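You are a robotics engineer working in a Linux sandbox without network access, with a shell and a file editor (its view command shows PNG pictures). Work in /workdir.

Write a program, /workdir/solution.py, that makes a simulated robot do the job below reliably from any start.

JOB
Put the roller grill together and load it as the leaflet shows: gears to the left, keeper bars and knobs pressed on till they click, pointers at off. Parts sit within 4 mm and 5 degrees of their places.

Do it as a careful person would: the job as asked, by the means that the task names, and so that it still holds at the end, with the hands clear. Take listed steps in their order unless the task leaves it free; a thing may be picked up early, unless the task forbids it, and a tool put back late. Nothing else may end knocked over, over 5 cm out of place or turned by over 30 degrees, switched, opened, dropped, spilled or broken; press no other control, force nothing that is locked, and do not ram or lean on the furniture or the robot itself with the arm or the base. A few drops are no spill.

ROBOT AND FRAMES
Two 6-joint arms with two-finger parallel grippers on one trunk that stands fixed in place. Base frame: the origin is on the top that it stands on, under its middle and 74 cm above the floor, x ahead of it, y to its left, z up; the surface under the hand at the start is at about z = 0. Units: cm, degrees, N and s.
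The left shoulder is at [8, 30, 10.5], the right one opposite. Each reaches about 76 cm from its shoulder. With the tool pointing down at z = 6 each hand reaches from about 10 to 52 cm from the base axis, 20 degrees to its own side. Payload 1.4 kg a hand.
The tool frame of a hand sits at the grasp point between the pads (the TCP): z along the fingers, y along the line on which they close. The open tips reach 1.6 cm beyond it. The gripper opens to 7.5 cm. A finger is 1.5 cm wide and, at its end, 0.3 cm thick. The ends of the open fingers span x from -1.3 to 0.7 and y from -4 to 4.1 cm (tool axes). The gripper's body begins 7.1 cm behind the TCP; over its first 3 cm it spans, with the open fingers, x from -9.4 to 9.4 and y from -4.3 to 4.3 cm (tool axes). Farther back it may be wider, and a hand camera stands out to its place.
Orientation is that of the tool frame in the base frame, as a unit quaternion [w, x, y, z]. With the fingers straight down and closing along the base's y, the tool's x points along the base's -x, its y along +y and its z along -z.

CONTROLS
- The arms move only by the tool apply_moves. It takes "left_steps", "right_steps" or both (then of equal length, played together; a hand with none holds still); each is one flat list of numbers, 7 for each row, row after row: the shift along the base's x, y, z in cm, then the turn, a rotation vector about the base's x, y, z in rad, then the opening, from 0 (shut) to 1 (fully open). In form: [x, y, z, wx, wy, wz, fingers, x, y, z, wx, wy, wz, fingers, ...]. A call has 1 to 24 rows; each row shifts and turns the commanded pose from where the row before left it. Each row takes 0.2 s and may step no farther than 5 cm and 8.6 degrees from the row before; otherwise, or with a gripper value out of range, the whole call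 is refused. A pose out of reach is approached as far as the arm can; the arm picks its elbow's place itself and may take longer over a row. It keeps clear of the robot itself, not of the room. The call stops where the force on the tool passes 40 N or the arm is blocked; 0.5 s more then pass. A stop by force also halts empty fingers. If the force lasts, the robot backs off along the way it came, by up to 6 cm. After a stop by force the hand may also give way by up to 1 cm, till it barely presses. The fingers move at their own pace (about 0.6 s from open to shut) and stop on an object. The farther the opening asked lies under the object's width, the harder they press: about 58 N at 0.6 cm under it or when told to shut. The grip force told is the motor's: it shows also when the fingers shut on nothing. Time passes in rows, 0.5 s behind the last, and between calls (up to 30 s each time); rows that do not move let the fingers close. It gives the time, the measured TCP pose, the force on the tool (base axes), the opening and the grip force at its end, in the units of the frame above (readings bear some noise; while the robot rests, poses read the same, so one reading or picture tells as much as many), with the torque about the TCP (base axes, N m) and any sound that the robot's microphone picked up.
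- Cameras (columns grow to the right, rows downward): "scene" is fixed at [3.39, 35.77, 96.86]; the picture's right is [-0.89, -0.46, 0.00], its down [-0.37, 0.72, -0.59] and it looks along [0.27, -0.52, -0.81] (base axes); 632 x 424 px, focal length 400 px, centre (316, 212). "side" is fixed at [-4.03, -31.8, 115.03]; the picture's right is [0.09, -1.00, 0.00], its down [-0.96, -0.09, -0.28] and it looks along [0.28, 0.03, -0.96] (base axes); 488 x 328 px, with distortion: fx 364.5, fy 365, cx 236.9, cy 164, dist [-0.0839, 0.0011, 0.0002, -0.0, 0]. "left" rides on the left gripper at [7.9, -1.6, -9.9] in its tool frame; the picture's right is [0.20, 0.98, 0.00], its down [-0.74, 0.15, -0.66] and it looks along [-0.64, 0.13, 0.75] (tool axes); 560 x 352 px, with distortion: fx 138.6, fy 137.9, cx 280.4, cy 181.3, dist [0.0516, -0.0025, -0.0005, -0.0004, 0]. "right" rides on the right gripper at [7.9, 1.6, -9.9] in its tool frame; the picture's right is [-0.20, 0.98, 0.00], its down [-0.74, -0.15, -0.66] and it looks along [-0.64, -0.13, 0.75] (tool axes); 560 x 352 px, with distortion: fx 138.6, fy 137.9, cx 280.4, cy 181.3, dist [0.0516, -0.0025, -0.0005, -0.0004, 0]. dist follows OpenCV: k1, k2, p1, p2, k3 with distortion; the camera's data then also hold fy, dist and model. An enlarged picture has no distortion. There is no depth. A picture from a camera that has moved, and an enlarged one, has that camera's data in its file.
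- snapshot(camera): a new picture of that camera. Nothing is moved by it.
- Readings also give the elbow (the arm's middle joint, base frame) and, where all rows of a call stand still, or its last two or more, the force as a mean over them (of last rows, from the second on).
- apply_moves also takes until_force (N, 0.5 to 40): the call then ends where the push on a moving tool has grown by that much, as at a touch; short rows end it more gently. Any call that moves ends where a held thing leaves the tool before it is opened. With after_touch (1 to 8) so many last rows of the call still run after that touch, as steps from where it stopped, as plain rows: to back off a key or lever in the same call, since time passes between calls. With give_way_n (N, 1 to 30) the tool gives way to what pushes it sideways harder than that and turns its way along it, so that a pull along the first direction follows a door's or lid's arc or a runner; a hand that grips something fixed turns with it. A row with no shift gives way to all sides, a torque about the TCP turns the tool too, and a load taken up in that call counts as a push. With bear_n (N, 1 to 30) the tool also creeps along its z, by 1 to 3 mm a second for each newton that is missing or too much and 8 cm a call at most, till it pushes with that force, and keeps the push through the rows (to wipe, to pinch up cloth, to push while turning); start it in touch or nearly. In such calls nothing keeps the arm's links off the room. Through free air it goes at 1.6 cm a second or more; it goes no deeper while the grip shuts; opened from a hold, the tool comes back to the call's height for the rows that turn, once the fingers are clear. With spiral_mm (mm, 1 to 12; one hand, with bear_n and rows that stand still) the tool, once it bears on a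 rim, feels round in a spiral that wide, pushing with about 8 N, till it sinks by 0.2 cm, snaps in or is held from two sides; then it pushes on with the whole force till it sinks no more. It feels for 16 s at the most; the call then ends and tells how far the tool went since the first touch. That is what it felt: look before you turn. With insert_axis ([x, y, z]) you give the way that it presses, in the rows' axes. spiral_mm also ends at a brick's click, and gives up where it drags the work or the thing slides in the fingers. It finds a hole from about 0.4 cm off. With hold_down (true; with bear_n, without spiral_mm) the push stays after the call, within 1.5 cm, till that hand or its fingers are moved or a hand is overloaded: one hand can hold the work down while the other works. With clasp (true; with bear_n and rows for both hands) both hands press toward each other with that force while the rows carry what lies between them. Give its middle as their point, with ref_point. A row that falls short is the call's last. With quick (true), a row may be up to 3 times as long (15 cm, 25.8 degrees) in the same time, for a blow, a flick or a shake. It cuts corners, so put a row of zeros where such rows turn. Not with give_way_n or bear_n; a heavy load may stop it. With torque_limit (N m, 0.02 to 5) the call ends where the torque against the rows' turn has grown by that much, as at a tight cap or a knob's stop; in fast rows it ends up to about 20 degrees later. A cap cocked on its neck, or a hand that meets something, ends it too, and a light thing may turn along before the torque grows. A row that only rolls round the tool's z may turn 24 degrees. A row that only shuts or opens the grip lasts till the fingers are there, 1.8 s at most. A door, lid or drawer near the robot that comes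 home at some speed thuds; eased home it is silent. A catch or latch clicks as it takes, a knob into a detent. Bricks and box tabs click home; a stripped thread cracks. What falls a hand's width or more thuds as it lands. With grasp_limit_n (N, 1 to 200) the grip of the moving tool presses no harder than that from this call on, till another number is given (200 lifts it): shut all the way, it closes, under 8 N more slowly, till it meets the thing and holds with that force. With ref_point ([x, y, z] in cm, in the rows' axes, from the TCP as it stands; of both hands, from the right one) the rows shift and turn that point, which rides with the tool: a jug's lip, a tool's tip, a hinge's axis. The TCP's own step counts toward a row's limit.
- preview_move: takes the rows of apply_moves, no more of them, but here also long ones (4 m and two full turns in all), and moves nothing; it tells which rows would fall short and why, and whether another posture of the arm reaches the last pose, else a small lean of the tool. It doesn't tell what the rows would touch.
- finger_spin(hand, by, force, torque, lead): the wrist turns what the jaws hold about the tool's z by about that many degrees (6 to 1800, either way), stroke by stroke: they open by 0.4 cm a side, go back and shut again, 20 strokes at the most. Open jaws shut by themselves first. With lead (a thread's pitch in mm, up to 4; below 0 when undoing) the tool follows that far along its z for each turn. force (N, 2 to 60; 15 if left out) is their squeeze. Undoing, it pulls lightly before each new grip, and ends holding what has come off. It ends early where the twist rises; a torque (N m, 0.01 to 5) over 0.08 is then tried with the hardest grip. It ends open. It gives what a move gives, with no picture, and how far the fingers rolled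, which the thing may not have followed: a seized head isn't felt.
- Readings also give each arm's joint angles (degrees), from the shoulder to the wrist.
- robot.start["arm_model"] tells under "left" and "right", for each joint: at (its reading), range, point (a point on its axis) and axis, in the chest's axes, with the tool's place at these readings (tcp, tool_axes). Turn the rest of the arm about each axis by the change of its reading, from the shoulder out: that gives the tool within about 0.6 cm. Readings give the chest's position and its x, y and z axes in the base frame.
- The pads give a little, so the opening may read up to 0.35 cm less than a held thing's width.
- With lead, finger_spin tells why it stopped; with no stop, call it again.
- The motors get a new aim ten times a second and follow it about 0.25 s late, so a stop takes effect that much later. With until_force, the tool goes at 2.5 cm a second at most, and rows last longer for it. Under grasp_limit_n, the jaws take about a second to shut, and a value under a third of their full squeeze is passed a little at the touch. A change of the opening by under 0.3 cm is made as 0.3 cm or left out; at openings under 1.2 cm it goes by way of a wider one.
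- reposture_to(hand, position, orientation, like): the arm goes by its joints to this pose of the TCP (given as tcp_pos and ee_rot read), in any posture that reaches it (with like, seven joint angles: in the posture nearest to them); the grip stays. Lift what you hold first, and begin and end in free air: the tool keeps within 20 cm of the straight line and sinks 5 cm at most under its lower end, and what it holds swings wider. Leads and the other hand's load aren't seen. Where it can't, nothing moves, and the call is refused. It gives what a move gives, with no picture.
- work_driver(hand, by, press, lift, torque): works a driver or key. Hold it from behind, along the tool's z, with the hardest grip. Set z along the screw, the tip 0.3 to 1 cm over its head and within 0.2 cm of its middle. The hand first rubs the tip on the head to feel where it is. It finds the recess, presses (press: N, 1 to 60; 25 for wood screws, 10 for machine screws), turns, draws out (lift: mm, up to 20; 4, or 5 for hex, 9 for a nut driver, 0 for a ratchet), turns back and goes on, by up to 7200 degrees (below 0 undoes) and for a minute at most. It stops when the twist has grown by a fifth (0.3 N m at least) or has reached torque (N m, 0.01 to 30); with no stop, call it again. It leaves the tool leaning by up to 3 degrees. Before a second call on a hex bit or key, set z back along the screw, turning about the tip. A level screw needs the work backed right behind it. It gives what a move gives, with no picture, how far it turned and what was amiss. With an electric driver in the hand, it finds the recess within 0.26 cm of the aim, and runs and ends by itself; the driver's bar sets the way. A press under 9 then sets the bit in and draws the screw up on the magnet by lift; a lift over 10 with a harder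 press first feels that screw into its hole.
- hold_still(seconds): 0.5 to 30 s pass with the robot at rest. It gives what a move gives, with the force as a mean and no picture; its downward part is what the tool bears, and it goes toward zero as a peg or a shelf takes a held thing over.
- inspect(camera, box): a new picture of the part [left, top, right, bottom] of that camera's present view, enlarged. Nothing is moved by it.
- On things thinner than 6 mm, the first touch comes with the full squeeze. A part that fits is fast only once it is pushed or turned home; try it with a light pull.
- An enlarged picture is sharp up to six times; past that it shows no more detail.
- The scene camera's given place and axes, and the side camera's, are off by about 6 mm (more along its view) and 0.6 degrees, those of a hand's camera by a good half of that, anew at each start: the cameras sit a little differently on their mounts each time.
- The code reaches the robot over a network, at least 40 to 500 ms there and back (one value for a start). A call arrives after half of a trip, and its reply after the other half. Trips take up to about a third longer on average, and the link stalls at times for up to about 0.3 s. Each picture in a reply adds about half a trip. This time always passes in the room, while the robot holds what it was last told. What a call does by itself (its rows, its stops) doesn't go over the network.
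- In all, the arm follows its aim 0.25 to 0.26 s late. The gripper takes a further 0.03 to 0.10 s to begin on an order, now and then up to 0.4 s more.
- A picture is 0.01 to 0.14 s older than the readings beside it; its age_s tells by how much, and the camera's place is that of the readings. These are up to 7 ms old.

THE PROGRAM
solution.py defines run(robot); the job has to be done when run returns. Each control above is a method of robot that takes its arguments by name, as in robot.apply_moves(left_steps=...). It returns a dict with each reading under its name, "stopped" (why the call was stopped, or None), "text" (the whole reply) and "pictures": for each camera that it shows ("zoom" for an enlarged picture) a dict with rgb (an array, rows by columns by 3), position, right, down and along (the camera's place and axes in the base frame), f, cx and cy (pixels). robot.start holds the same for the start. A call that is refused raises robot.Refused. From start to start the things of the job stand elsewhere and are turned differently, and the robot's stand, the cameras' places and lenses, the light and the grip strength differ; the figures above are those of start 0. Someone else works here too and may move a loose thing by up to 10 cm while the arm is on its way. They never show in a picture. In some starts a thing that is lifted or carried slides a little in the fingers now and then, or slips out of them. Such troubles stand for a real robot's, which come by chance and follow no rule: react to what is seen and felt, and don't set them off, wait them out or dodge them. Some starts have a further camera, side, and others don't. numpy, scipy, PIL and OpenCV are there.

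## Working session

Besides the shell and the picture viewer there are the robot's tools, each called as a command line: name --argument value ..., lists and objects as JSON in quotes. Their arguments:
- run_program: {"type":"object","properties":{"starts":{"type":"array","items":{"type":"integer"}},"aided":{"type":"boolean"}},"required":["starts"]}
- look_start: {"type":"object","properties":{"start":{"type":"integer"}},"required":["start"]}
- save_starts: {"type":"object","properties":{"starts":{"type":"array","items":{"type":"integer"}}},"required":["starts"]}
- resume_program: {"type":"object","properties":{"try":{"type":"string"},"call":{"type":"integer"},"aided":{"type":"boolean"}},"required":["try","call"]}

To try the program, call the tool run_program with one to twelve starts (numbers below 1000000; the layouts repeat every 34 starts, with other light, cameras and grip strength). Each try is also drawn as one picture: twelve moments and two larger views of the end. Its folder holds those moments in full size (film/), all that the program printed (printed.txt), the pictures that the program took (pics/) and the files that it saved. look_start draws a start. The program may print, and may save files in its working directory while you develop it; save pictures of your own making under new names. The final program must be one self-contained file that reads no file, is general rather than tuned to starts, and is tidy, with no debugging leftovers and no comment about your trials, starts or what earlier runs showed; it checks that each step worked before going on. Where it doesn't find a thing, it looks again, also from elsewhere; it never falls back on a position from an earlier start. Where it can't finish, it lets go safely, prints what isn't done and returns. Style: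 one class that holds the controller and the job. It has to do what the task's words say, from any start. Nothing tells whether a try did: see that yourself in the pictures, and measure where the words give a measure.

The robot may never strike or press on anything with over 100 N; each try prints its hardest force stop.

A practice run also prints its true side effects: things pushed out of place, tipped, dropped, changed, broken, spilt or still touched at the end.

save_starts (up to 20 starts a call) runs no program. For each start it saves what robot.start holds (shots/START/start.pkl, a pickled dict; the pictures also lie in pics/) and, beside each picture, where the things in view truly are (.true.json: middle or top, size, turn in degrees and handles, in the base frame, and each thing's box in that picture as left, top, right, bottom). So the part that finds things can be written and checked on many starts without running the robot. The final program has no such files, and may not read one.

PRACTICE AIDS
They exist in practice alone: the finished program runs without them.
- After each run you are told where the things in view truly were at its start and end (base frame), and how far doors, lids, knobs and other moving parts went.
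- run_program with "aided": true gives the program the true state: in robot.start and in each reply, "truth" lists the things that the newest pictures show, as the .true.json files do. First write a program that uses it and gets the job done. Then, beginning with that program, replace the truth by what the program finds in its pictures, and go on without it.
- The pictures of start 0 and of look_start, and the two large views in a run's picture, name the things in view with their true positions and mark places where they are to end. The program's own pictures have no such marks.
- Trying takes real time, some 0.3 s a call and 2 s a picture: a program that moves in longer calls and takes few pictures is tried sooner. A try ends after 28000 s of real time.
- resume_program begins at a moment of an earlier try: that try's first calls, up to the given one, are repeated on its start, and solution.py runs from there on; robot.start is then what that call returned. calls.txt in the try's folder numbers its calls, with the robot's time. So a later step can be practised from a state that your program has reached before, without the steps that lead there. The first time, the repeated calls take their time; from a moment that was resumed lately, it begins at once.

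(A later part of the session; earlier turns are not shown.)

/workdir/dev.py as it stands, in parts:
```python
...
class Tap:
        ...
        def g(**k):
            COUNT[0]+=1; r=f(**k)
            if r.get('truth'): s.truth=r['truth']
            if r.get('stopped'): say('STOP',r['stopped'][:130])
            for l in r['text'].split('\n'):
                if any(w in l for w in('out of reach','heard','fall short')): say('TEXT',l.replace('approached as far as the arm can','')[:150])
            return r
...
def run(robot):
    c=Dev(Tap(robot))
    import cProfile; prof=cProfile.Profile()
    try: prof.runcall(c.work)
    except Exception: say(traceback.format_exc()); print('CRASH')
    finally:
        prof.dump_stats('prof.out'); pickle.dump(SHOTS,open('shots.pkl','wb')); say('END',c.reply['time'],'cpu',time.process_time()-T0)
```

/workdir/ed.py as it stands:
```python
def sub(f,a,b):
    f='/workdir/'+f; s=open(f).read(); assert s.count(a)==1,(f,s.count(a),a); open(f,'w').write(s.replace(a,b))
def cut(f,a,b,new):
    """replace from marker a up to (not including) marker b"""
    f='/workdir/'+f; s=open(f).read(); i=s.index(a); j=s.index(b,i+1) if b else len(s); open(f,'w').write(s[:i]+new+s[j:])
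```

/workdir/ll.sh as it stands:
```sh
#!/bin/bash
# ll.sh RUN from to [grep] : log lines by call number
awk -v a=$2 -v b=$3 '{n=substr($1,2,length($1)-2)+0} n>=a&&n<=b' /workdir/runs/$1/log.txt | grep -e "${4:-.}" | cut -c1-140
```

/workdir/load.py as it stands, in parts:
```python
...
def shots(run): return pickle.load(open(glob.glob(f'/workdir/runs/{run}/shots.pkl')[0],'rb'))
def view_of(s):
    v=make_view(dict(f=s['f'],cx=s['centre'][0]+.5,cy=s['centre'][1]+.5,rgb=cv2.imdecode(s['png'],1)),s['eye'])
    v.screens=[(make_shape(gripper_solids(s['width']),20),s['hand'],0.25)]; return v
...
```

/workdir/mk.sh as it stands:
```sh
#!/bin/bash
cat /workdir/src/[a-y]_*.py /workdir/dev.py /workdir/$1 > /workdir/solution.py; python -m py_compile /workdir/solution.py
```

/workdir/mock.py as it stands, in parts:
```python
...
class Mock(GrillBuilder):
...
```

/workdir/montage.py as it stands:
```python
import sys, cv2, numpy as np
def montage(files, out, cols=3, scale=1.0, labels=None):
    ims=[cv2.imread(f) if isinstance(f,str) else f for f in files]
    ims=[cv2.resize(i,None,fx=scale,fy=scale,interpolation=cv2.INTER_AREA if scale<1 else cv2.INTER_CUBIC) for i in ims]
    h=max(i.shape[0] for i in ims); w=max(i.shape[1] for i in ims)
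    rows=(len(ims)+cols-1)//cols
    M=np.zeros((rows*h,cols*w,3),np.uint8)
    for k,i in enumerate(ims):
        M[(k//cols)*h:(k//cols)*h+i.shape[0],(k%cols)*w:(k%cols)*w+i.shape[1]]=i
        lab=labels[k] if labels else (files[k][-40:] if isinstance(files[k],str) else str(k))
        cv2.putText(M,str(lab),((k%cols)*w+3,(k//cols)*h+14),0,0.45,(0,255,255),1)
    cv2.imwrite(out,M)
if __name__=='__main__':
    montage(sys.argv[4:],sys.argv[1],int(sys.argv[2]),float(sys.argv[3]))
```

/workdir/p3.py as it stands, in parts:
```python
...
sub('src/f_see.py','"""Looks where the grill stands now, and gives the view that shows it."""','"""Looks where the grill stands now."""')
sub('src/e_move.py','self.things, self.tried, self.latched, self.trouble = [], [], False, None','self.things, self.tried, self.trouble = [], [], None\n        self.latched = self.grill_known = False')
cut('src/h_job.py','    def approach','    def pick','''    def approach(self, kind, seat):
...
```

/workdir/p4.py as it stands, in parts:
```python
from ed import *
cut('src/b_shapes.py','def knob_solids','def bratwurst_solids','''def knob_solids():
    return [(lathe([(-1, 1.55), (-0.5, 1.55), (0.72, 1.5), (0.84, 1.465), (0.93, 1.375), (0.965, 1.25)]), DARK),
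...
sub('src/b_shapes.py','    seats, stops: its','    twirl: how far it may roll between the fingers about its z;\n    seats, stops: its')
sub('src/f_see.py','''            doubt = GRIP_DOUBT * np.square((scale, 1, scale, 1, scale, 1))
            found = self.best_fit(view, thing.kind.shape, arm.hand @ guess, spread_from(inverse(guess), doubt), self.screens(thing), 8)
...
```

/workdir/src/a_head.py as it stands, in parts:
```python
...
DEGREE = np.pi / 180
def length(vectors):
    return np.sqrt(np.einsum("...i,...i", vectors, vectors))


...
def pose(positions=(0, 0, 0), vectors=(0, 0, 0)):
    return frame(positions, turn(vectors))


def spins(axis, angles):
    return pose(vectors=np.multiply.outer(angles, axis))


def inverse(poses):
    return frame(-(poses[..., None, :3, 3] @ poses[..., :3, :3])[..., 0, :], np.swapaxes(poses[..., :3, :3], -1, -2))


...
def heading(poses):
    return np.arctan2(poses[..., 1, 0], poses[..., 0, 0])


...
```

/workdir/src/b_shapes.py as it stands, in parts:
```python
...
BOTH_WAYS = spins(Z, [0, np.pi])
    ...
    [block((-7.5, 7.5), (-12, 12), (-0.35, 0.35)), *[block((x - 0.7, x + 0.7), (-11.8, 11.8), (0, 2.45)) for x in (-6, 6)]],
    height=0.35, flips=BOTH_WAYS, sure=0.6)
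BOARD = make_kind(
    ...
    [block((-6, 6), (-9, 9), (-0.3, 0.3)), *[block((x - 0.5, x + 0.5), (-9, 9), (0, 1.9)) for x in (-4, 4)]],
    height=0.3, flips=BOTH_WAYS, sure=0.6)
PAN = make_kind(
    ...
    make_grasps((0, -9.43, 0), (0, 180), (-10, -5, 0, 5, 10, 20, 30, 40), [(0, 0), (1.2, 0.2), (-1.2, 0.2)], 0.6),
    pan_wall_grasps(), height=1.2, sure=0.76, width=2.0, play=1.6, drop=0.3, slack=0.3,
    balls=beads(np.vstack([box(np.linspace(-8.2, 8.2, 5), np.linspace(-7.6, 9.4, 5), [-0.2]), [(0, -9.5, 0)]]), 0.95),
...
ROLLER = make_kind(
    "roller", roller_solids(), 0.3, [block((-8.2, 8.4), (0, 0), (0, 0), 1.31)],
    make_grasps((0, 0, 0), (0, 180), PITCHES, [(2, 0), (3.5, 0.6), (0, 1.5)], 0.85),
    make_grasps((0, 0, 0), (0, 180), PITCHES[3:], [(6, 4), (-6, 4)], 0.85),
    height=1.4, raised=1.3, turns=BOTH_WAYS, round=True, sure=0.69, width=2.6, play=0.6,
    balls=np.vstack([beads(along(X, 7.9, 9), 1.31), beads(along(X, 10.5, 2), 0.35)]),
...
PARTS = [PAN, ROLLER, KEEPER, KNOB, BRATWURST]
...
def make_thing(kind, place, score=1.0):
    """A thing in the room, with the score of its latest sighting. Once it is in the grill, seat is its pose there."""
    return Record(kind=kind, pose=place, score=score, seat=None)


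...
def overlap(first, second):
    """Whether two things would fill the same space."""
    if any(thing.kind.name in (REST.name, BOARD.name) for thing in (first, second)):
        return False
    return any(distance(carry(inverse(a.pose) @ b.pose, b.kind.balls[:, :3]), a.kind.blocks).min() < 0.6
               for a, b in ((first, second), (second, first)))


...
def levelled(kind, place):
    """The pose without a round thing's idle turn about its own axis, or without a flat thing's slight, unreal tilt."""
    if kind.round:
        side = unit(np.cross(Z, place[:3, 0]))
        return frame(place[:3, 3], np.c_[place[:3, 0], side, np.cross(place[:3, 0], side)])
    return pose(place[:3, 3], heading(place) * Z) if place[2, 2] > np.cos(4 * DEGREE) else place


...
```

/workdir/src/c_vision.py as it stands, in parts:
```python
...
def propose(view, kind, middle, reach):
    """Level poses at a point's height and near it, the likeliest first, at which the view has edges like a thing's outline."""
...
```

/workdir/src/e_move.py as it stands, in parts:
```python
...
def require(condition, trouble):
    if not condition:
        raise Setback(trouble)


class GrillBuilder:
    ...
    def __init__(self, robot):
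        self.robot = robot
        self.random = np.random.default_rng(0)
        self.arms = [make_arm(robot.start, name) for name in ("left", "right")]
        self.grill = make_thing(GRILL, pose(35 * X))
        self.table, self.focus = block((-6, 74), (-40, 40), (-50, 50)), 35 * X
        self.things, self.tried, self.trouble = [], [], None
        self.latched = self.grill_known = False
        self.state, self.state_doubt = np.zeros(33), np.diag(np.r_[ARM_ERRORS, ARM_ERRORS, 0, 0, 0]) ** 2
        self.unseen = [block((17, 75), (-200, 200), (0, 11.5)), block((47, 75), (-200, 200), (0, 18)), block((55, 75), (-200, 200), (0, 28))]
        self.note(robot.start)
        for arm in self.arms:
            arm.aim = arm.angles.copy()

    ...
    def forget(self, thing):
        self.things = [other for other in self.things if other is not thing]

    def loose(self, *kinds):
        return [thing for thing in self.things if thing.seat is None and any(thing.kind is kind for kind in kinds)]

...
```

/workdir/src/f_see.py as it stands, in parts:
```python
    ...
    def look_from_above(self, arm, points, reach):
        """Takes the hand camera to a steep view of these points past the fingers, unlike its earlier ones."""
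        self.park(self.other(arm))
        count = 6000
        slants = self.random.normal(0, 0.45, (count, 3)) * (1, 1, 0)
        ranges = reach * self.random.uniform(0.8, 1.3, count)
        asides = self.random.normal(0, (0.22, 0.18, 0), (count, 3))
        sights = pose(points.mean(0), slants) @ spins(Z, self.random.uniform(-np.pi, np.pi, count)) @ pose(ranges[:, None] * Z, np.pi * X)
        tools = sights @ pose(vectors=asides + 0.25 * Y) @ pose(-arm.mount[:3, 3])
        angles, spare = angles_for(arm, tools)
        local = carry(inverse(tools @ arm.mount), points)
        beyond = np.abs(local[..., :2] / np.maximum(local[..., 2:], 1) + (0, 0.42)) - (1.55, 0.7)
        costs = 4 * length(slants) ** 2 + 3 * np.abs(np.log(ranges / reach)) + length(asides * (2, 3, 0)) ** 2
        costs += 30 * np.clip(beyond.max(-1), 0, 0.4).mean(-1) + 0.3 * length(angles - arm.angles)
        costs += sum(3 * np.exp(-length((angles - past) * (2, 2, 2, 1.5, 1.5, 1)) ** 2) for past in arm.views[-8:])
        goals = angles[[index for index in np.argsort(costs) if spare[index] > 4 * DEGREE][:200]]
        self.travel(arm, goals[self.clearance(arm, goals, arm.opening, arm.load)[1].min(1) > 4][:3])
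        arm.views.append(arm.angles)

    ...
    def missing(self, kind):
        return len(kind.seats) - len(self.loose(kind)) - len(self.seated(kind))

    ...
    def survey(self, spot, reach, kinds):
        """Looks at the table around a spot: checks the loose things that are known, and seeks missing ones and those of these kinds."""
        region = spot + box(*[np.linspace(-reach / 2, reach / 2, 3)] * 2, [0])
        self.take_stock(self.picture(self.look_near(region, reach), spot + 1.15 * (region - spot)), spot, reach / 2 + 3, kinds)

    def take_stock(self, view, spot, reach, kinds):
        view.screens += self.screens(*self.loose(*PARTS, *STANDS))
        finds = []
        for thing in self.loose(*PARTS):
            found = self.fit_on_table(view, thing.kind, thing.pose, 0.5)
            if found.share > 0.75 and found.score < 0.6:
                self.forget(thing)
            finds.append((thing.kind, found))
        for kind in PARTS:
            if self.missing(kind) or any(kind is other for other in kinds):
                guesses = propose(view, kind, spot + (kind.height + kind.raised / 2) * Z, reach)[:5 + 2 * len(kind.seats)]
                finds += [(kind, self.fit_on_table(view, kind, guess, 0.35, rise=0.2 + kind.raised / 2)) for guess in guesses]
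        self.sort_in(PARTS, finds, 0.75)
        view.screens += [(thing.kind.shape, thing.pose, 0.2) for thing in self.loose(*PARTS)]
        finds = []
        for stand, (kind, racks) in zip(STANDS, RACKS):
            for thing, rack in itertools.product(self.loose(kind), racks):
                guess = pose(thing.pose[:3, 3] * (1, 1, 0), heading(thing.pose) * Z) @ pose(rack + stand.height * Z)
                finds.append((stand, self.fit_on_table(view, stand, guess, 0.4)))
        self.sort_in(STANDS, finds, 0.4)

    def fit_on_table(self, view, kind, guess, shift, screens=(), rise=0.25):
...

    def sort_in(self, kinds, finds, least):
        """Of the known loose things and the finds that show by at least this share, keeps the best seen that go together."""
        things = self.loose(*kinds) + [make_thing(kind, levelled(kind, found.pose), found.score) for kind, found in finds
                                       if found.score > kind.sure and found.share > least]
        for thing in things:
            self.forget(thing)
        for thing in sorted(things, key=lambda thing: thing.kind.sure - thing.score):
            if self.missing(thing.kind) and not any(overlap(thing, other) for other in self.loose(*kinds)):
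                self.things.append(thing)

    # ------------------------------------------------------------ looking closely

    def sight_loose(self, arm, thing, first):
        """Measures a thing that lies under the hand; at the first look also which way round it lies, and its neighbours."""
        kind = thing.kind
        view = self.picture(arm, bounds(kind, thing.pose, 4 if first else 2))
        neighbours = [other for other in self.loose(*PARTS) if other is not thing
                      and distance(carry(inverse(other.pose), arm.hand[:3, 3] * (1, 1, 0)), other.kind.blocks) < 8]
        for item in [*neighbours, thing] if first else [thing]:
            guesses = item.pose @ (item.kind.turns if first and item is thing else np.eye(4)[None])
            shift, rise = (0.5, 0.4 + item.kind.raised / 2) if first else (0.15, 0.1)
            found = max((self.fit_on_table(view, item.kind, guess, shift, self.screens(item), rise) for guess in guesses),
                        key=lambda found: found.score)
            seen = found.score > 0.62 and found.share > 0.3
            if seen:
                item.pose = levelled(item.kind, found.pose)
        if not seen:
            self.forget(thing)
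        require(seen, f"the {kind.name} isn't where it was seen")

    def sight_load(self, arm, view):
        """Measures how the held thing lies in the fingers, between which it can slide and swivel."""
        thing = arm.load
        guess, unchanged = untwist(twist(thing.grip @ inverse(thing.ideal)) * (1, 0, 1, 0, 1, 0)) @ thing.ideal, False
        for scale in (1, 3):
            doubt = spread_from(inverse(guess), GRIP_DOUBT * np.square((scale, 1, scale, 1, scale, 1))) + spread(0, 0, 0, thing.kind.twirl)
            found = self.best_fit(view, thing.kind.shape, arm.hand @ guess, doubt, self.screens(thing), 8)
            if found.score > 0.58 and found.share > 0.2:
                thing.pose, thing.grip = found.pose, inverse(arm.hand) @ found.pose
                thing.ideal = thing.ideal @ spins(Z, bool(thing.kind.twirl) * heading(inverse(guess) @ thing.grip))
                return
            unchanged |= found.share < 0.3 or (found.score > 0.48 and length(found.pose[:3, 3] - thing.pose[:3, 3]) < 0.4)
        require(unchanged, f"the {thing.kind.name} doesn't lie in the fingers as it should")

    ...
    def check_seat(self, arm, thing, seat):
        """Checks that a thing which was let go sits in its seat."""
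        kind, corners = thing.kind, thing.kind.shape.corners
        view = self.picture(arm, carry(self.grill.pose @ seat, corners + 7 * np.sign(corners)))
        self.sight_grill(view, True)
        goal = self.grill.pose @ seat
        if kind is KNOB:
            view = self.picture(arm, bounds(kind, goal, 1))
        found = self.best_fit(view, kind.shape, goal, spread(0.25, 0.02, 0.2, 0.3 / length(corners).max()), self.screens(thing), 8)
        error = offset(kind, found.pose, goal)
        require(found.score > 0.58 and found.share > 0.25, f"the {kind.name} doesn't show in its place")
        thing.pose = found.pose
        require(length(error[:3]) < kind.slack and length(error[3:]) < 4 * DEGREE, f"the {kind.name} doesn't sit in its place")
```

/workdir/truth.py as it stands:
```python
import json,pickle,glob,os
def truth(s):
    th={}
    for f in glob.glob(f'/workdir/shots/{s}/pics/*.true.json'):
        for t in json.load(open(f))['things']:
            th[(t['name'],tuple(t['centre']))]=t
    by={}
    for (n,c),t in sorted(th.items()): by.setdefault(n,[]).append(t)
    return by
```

```bash
cd /workdir && for s in 216 217 218 219 220; do echo == $s $(grep -c "survey v" runs/029_start$s/log.txt) $(grep END runs/029_start$s/log.txt); grep -h "survey v" runs/029_start$s/log.txt | sed 's/.*missing//' | tr -d ' ,\n'; echo; grep -h "SETBACK\|STOP\|TEXT\|CHECK\|PLAN" runs/029_start$s/log.txt | cut -c1-110; done; grep -h -A14 TURN runs/029_start216/log.txt | grep -v " v[0-9]" | cut -c1-120;  grep -h -A14 TURN runs/029_start217/log.txt | grep -v " v[0-9]" | cut -c1-120
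```

```text
== 216 8 [233] END 389.60 cpu 76.38
[1502411][1502010][1400000][1100000][1100000][0100000][0100000][0000000]
[94] PLAN knob left 5.47 [54 25.6 1 150]
[98] PLAN knob left 2.24 [53.6 26 1.2 159]
[136] TEXT heard: snap
[154] CHECK knob [-0.06 -0.06 0.28 -0.3 -0.3 -1.5]
[154] PLAN knob left 9.39 [65.9 29.5 0.9 47] relay [14 -3.7 1 -93]
[159] PLAN knob left 7.33 [65.6 29.8 1.3 41]
[163] PLAN knob left 4.77 [65.1 29.4 0.6 34]
[169] PLAN knob left 5.00 [65.4 29.7 1.2 36]
[205] TEXT heard: snap
[222] CHECK knob [-0.04 -0.02 0.45 -0.1 0.2 -3]
[222] SETBACK in check_seat : the knob doesn't sit in its place @ check_seat check_seat
[228] CHECK knob [-0.07 -0.04 0.3 -0.3 -0.3 -3.2]
== 217 11 [253] END 583.90 cpu 94.04
[1502411][1502010][1500010][1200000][1100000][1100000][1000000][1000000][1000000][1000000][0000000]
[102] PLAN knob left 0.95 [48.3 38.6 0.9 -106]
[135] TEXT heard: snap
[153] CHECK knob [-0 -0.03 0.33 0.2 -0.5 -1.2]
[153] PLAN knob left 8.43 [64.2 27 1 134] relay [14 1.9 1 134]
[158] PLAN knob left 7.66 [64 27.6 0.9 144] relay [14 -6.1 1 44]
[162] PLAN knob left 8.32 [64.1 27.3 0.9 138] relay [17 -2.1 1 -162]
[184] PLAN knob left 0.47 [17.1 -2.1 1.2 -162]
[215] TEXT heard: snap
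[228] CHECK knob [0.01 -0.08 0.49 -0.3 -0.1 0.8]
[228] SETBACK in check_seat : the knob doesn't sit in its place @ check_seat check_seat
[232] CHECK knob [-0.01 -0.05 0.51 -0.3 -0.1 1]
[232] SETBACK in check_seat : the knob doesn't sit in its place @ check_seat check_seat
[250] CHECK knob [-0.01 -0.04 0.09 -0.3 -0 0.3]
== 218 14 [259] END 535.90 cpu 93.37
[0522211][0512110][0210100][0210100][0200100][0200000][0200000][0100000][0100000][0100000][0100000][0100000][0100000][0000000]
[128] PLAN knob left 2.71 [61.4 55.5 1 -55]
[165] TEXT heard: snap
[184] CHECK knob [0.06 0.02 0.27 -0.6 0.6 0.3]
[184] PLAN knob left 28.19 [57.2 48.1 1 152] relay [8 55.6 1 -108]
[189] PLAN knob left 29.33 [57 48 1.2 148] relay [8 55.6 1 -92]
[214] PLAN knob left 0.22 [8 55.4 1.4 -92]
[243] TEXT heard: snap
[256] CHECK knob [0.04 -0.03 0.41 -0 0.2 0.4]
== 219 13 [267] END 528.70 cpu 107.02
[1502311][1502010][1300010][1300000][1300000][1300000][1300000][1100000][1100000][1100000][0100000][0100000][0000000]
[113] PLAN knob left 3.01 [47.7 18.5 0.9 -54]
[118] PLAN knob left 2.39 [47.5 19.1 0.6 -58]
[153] TEXT heard: snap
[171] CHECK knob [-0.03 -0.07 0.29 -0.4 -0.5 0.9]
[171] PLAN knob left 6.58 [60.4 18.8 0.9 135] relay [14 -8.2 1 35]
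[176] PLAN knob left 6.11 [60.3 19.8 0.4 140] relay [14 -8.2 1 40]
[198] PLAN knob right 0.31 [14 -8.1 1.1 40]
[208] PLAN knob right 0.31 [14.2 -7.6 1.5 39]
[240] TEXT heard: snap
[252] CHECK knob [0.04 -0 0.48 -0 -0.2 -0.2]
[252] SETBACK in check_seat : the knob doesn't sit in its place @ check_seat check_seat
[256] CHECK knob [-0.01 -0.01 0.49 -0.5 0.1 -0.7]
[256] SETBACK in check_seat : the knob doesn't sit in its place @ check_seat check_seat
[263] CHECK knob [0.06 -0.06 0.41 0.1 -0.3 0.1]
== 220 5 [291] END 454.30 cpu 57.78
[0502411][0502010][0400000][0000000][0000000]
[81] PLAN knob left 2.50 [54.2 28.5 1 -85]
[86] PLAN knob left 3.81 [54.7 27.9 0.7 -92]
[125] TEXT heard: snap
[143] CHECK knob [0.05 -0.09 0.21 -0.5 -0.6 -5.1]
[143] SETBACK in check_seat : the knob doesn't sit in its place @ check_seat check_seat
[148] CHECK knob [-0.01 -0.01 0.29 0.2 -0.4 -5.7]
[148] SETBACK in check_seat : the knob doesn't sit in its place @ check_seat check_seat
[162] CHECK knob [-0.04 0 0.42 -0.2 0.1 -4.7]
[162] SETBACK in check_seat : the knob doesn't sit in its place @ check_seat check_seat
[166] CHECK knob [-0.05 -0.04 0.36 0.1 -0.2 -4.9]
[166] SETBACK in check_seat : the knob doesn't sit in its place @ check_seat check_seat
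[166] SETBACK in bring : the knob doesn't sit in its place @ confirm check_seat check_seat check_seat
[174] PLAN knob left 0.61 [40.9 11.5 11.2 -90]
[191] TEXT heard: pop
[208] TEXT heard: snap
[227] CHECK knob [0.01 -0.01 0.39 0.1 0.2 1.1]
[227] PLAN knob left 2.96 [57.2 35.1 1 84]
[233] PLAN knob left 2.93 [56.7 35.4 0.8 85]
[271] TEXT heard: snap
[287] CHECK knob [-0.05 -0.03 0.34 0.1 -0.2 0.4]
[139] TURN
[141]   steer 2/0.12 [0.14 -0.04 -0.02 0 0 0] z 12.14 F [-2 2 -1]
[143]  seat [0 0 0.08 0 -0.2 8.2]
[143] TRUE  [-11 5.3 11 7]
[145]   steer 2/0.12 [-0.18 0.01 -0.08 0 0.1 0.2] z 12.06 F [0 -2 1]
[147]  seat [-0 -0 0.08 -0.7 -0.7 0.4]
[147] TRUE  [-11 5.3 11 -1]
[148]   fingers 4.10 -> 4.07 0.00
[149]   fingers 4.10 -> 4.07 0.00
[138] TURN
[140]   steer 2/0.12 [0.05 -0.07 0.07 -0 -0.4 0.4] z 12.29 F [1 -1 -6]
[142]  seat [-0.01 -0.03 0.1 -0.9 0.6 9.1]
[142] TRUE  [-11 5.4 11 9]
[144]   steer 2/0.12 [-0.12 0.13 -0.06 -0.1 -0 -0.2] z 12.23 F [3 -2 1]
[146]  seat [0.01 -0 0.06 -0.9 0.8 -0.2]
[146] TRUE  [-11 5.4 11 -1]
[147]   fingers 4.10 -> 4.08 0.10
[148]   fingers 4.10 -> 4.08 0.10
```

```bash
cd /workdir && ./ll.sh 029_start220 120 143 "seat\|TRUE\|fingers\|TEXT\|TURN\|CHECK"; cat ms.py; grep -h "survey v" runs/029_start217/log.txt runs/029_start218/log.txt | cut -d' ' -f3 | tr '\n' ' '
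```

```text
[125] TEXT heard: snap
[128]  seat [-0.03 0.09 0.09 -0 1.8 -0.7]
[128] TRUE  [-10.9 5.4 11 -6]
[128] TURN
[132]  seat [-0.06 0.04 0.1 -0 1.1 6.3]
[132] TRUE  [-10.9 5.4 11 1]
[136]  seat [-0.01 0.09 0.09 -0.2 0.4 -0.5]
[136] TRUE  [-10.9 5.4 11 -5]
[137]   fingers 4.10 -> 4.09 0.00
[138]   fingers 4.10 -> 4.09 0.10
[143] CHECK knob [0.05 -0.09 0.21 -0.5 -0.6 -5.1]
[143] TRUE check [-10.9 5.4 11 -5]
[143] SETBACK in check_seat : the knob doesn't sit in its place @ check_seat check_seat
# ms.py cols zoom run:idx ... (idx = n-th survey view)
exec(open('/workdir/load.py').read())
z=float(sys.argv[2]); ims=[]; labs=[]
for a in sys.argv[3:]:
    r,k=a.split(':'); S=[s for s in shots(r) if s['tag']=='survey']
    for i in map(int,k.split(',')):
        s=S[i]; v=view_of(s); im=cv2.resize(np.ascontiguousarray((v.colours-25).astype(np.uint8)[:,:,::-1]),None,fx=z,fy=z,interpolation=cv2.INTER_AREA)
        for f in s['fits']:
            if f['score']>0.7: overlay(v,KINDS[f['name']],f['pose'],[],im,(0,255,0) if f['share']>0.75 else (0,0,255),z)
        P=(project(v,carry(inverse(v.eye),s['spot']+box((-22,22),(-22,22),[0])[[0,1,3,2]]))*z).astype(np.int32); cv2.polylines(im,[P],True,(255,255,0))
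        ims.append(im); labs.append(f"{r[-3:]}:{i} f{s['f']:.0f} h{s['eye'][2,3]:.0f}")
montage(ims,'/workdir/m.png',int(sys.argv[1]),1,labs)
v17 v18 v19 v20 v21 v22 v23 v24 v25 v26 v27 v17 v18 v19 v20 v21 v22 v23 v24 v25 v26 v27 v28 v29 v30 
```

```bash
cd /workdir && python ms.py 3 0.9 029_start217:0,1,4 029_start218:0,3,6 029_start219:0,2,3
```

```text
(no output)
```

View /workdir/m.png

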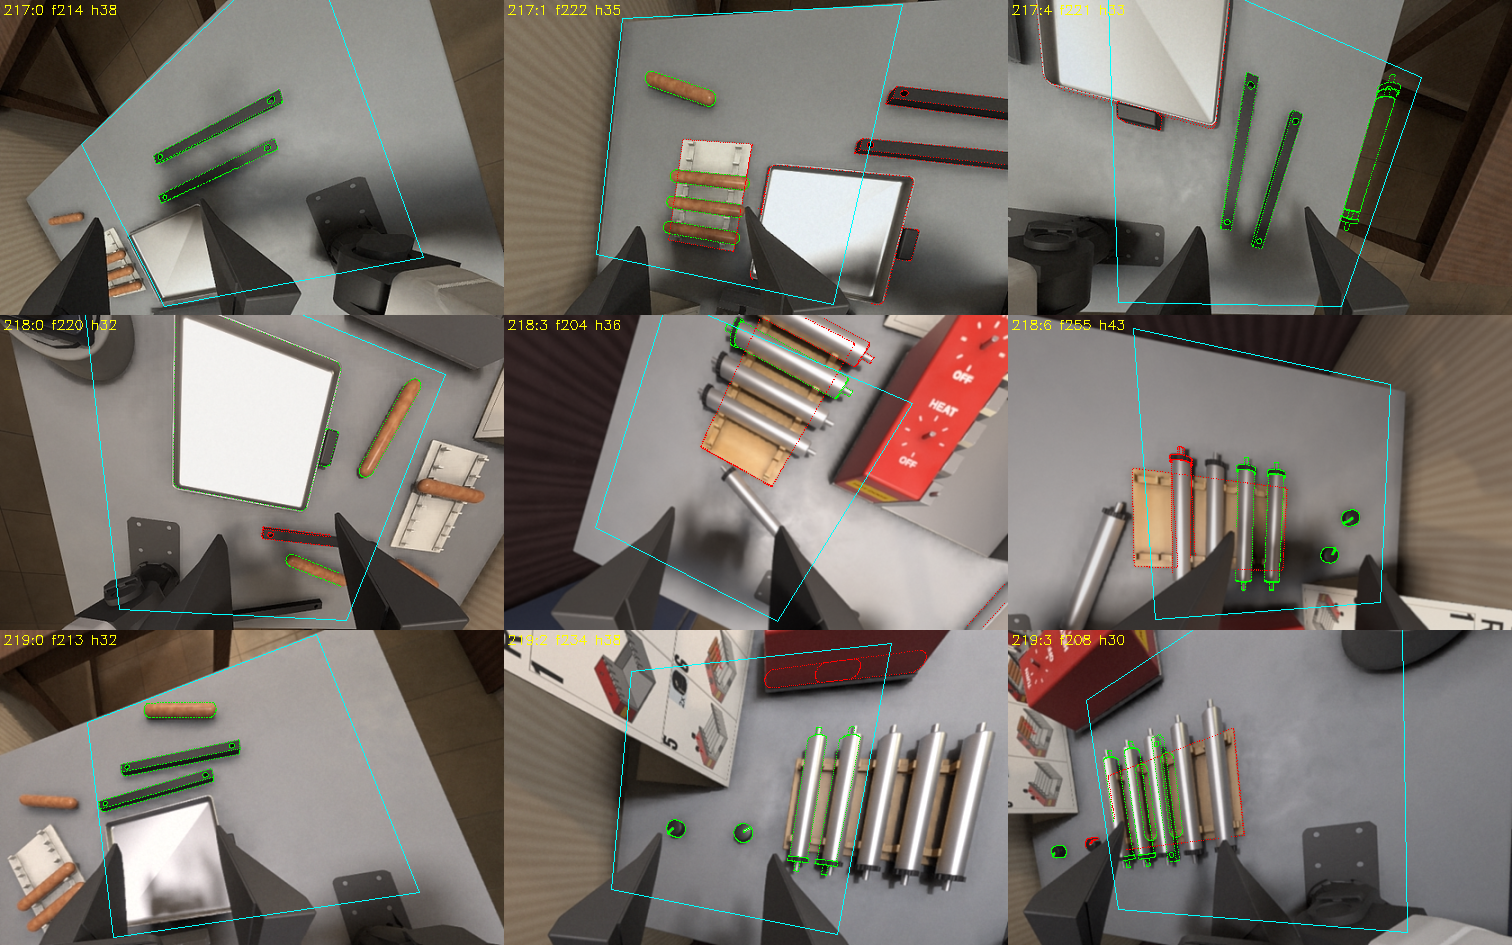

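```bash
cd /workdir && cat > t30.py <<'E'
from mock import *
from load import shots,view_of
for st,ids in((218,(3,6,7,8,9,10,11,12,13)),(219,(2,3,7,8,9,10,11,12)),(216,(3,4,5,6,7))):
    c=Mock(st%34); true=c.loose(ROLLER); S=[s for s in shots(f'029_start{st}') if s['tag']=='survey']
    for i in ids:
        s=S[i]; v=view_of(s); out=[]; G=propose(v,ROLLER,s['spot']+2.05*Z,22)
        for t in true:
            p=s['gauge']@t.pose; f=c.fit_on_table(v,ROLLER,p,0.6,rise=0.6)
            if f.share>0.3:
                rank=[k for k,g in enumerate(G) if length(g[:2,3]-f.pose[:2,3])<2 and g[:3,0]@f.pose[:3,0]>0.98]
                out.append(f'{f.score:.2f}/{f.share:.2f}#{rank[0] if rank else "-"}')
        if out: print(st,i,s['spot'][:2].round(),*out)
E
python t30.py
```

```text
218 3 [22. 55.] 0.81/0.66#24 0.70/1.00#0 0.69/1.00#2 0.77/0.99#5 0.81/0.51#-
218 6 [48. 59.] 0.69/0.84#- 0.72/0.71#2 0.79/0.60#- 0.80/0.92#1 0.79/1.00#0
218 7 [28. 59.] 0.82/0.50#- 0.79/1.00#1 0.71/1.00#0 0.74/1.00#2 0.74/0.96#4
218 8 [21. 27.] 0.79/0.35#- 0.68/0.31#- 0.72/0.37#- 0.77/0.39#- 0.77/0.41#-
218 9 [54. 29.] 0.71/0.43#- 0.71/0.46#- 0.75/0.48#- 0.75/0.51#-
218 12 [50. 48.] 0.80/0.68#2 0.81/0.51#- 0.77/0.74#- 0.59/1.00#0
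218 13 [29. 50.] 0.80/0.81#14 0.83/1.00#3 0.78/1.00#4 0.79/1.00#0 0.80/1.00#1
219 2 [52. 12.] 0.78/1.00#- 0.69/1.00#- 0.69/1.00#2 0.71/1.00#0 0.71/0.90#1
219 3 [22. 12.] 0.71/0.72#- 0.64/1.00#0 0.69/1.00#1 0.73/1.00#2 0.72/0.76#-
219 7 [14. 19.] 0.74/1.00#0 0.74/1.00#1 0.61/0.55#- 0.79/0.42#-
219 8 [ 16. -22.] 0.71/0.44#- 0.78/0.51#- 0.75/0.48#- 0.73/0.42#- 0.71/0.38#-
219 9 [ 46. -13.] 0.71/0.39#- 0.72/0.39#- 0.70/0.39#- 0.72/0.38#- 0.75/0.38#-
219 12 [49.  8.] 0.81/1.00#- 0.80/1.00#- 0.79/1.00#0 0.80/0.79#3 0.71/0.60#-
216 3 [22. 28.] 0.81/0.96#0 0.77/1.00#3 0.77/1.00#2 0.78/1.00#1 0.78/0.58#4
216 6 [59. 33.] 0.79/0.81#- 0.73/0.68#- 0.73/0.61#- 0.78/0.53#32 0.80/0.44#61
216 7 [29. 33.] 0.74/0.53#73 0.73/0.67#33 0.80/1.00#2 0.74/1.00#1 0.70/1.00#0
```

```bash
cd /workdir && ./ll.sh 029_start220 84 112 " v[0-9]* knob\|fingers\|first" | cut -c1-100; python sv2.py 3 0.9 029_start220:c97,c99,c127 2>&1 | tail -2; cat sv2.py | head -20
```

```text
[86]  v21 first [0.77, 0.83, 0.74, 0.74, 0.73, 0.73] [0.56 0.39 -0.33 0 0 -7.6]
[90]  v22 first [0.76] [-0.31 -0.04 0.06 0 0 -0.6]
[92]  v23 knob 0.64/1.00 [-0.02 -0.1 -0.06 0 0.1 -0.4]
[97]   fingers 0.00 -> 2.99 54.40
[99]  v24 knob 0.72/0.54 [0.23 0.01 0.1 -1.3 2.3 1.6]
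[103]  v26 knob 0.83/0.51 [-0.06 -0.05 0.03 0.8 -1.6 1.4]
[106]  v28 knob 0.82/0.50 [0.02 -0.03 -0 0.4 -0.1 1.7]
                                  ~~~~~~~~~~~~~~~~~~~~~~~~~~~~~~~~~~~~~~~^^^
IndexError: list index out of range
# sv2.py cols zoom run:id ...
exec(open('/workdir/load.py').read())
import functools
shots=functools.cache(shots); z=float(sys.argv[2]); ims=[]; labs=[]
for a in sys.argv[3:]:
  r,k=a.split(':'); S=shots('*'+r if '_' in r else sorted(glob.glob(f'/workdir/runs/*_start{r}'))[-1].split('/')[-1])
  for i in k.split(','):
    s=S[int(i)] if i[0]!='c' else [s for s in S if s['call']==int(i[1:])][0]
    v=view_of(s); im=cv2.resize(np.ascontiguousarray((v.colours-25).astype(np.uint8)[:,:,::-1]),None,fx=z,fy=z,interpolation=cv2.INTER_CUBIC if z>=1 else cv2.INTER_AREA); lab=f'{r}:{i}'
    for f in {f['name']:f for f in s['fits']}.values():
        sh=KINDS[f['name']]
        if f['name']=='grill': sh=joined(sh,[(KINDS[n],seat) for n,_,seat in s['things'] if seat is not None and n!='drip pan'])
        overlay(v,sh,f['pose'],[(KINDS[n],p,g) for n,p,g in f['screens'] if n],im,(0,255,0) if f['name']=='grill' else (255,255,0),z); lab+=f" {f['name'][:4]} {f['score']:.2f}"
    ims.append(im); labs.append(lab)
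montage(ims,'/workdir/m.png',int(sys.argv[1]),1,labs)
```

```bash
cd /workdir && python sv2.py 3 0.9 220:21,22,23,24,28,32
```

```text
(no output)
```

View /workdir/m.png

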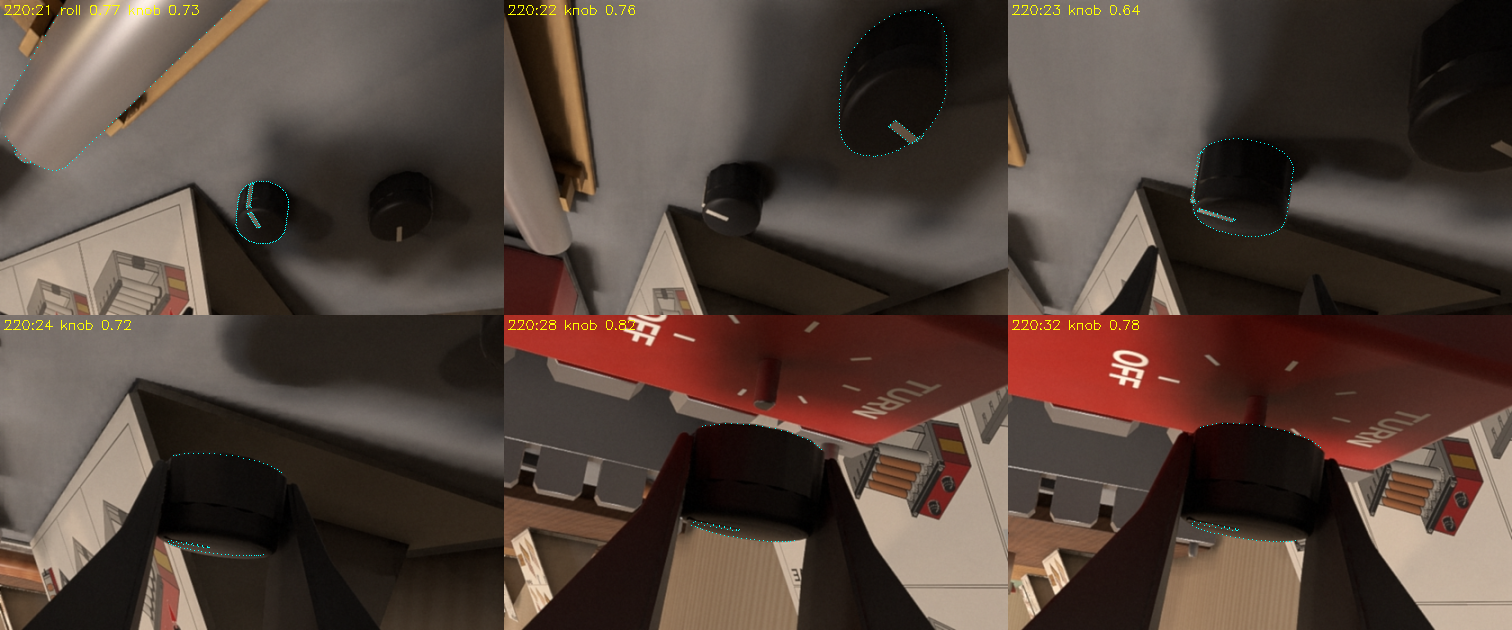

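```bash
cd /workdir && cat > p5.py <<'E'
from ed import *
sub('src/f_see.py','''                thing.ideal = thing.ideal @ spins(Z, bool(thing.kind.twirl) * heading(inverse(guess) @ thing.grip))
''','')
sub('src/f_see.py','''        require(length(error[:3]) < kind.slack and length(error[3:]) < 4 * DEGREE,''','''        require(length(error[:3] * (1, 1, 0.5 if kind.clicks else 1)) < kind.slack and length(error[3:]) < 3.7 * DEGREE,
               ''')
sub('src/f_see.py','+ (0, 0.42)) - (1.55, 0.7)','+ (0, 0.55)) - (1.55, 0.58)')
sub('src/f_see.py','asides + 0.25 * Y','asides + 0.2 * Y')
sub('src/f_see.py','spot, reach / 2 + 3, kinds)','spot, reach / 2 + 7, kinds)')
sub('src/f_see.py','[:5 + 2 * len(kind.seats)]','[:6 + 4 * self.missing(kind)]')
sub('src/f_see.py','self.sort_in(PARTS, finds, 0.75)','self.sort_in(PARTS, finds, 0.62)')
cut('src/f_see.py','    def sort_in','    # ------------------------------------------------------------ looking closely','''    def sort_in(self, kinds, finds, least):
        """Of the known loose things and the finds that show by at least this share, keeps the best seen that go together.

        A find counts for less where a closer look has not shown such a thing.
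        """
        things = [make_thing(kind, levelled(kind, found.pose), found.score - 0.1 * (1 - found.share)) for kind, found in finds if found.share > least]
        for thing, ghost in itertools.product(things, self.ghosts):
            thing.score -= 0.04 * (thing.kind is ghost.kind and overlap(thing, ghost))
        things = self.loose(*kinds) + [thing for thing in things if thing.score > thing.kind.sure]
        for thing in things:
            self.forget(thing)
        for thing in sorted(things, key=lambda thing: thing.kind.sure - thing.score):
            if self.missing(thing.kind) and not any(overlap(thing, other) for other in self.loose(*kinds)):
                self.things.append(thing)

''')
sub('src/f_see.py','''        if not seen:
            self.forget(thing)
''','''        if not seen:
            self.forget(thing)
            self.ghosts.append(thing)
''')
sub('src/e_move.py','self.things, self.tried, self.trouble = [], [], None','self.things, self.ghosts, self.tried, self.trouble = [], [], [], None')
sub('src/b_shapes.py','height=0.35, flips=BOTH_WAYS, sure=0.6)','height=0.35, flips=BOTH_WAYS, sure=0.58)')
sub('src/b_shapes.py','height=0.3, flips=BOTH_WAYS, sure=0.6)','height=0.3, flips=BOTH_WAYS, sure=0.58)')
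sub('src/b_shapes.py','sure=0.76','sure=0.75')
sub('src/b_shapes.py','sure=0.69','sure=0.68')
E
python p5.py
./mk.sh x0.py; grep -n "PLAN\|SETBACK\|STOP" runs/028_start178/log.txt | sed -n 1,16p | cut -c1-130; python - <<'E'
from truth import truth
t=truth(178%34); print([(x['centre'],x['yaw']) for k in ('roller rest','drip pan','roller grill','steel roller') for x in t.get(k,[])])
E
```

```text
33:[100] PLAN drip pan right 6.01 [22.3 -32.8 0.7 -179] relay [32 -30.7 1.2 -99]
44:[123] PLAN drip pan right 1.63 [32 -30.7 1.2 -99]
115:[201] PLAN roller left 0.87 [38.7 21.1 2.4 -93]
117:[207] PLAN roller left 0.89 [38.6 20.4 2.3 -94]
154:[244] PLAN roller left 0.76 [33.9 20.7 2.4 -94]
199:[291] PLAN roller left 0.78 [29.3 20.9 2.6 -94]
241:[336] PLAN roller left 1.03 [24.5 21.3 2.7 -93]
278:[372] PLAN roller left 1.35 [19.8 21.5 2.8 -93]
316:[413] PLAN keeper bar right 0.64 [30.5 -58.5 0.7 67]
352:[451] PLAN keeper bar right 0.30 [17.4 -47.4 0.7 91]
385:[488] PLAN knob left 4.40 [51.9 30.7 0.9 43] relay [20 17.3 1 -177]
387:[495] PLAN knob left 4.51 [52.1 30.5 0.8 37] relay [23 17.3 1 -163]
398:[517] PLAN knob right 0.58 [22.9 17.4 1.7 -164]
400:[524] PLAN knob right 0.83 [23.6 17.8 1.9 -169]
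402:[527] PLAN knob right 0.91 [24.1 17.8 1.8 -167]
413:[544] SETBACK in mount : the grill isn't where it was seen @ mount sight_seat sight_seat sight_grill
[([29.1, 20.5, 1.4], -94.0), ([21.9, -33.1, 1.2], -178.0), ([29.4, -5.8, 5.6], 172.0), ([19.5, 21.2, 2.7], -94.0), ([24.3, 20.8, 2.7], -94.0), ([29.1, 20.5, 2.7], -94.0), ([33.9, 20.2, 2.7], -94.0), ([38.6, 19.8, 2.7], -94.0)]
```

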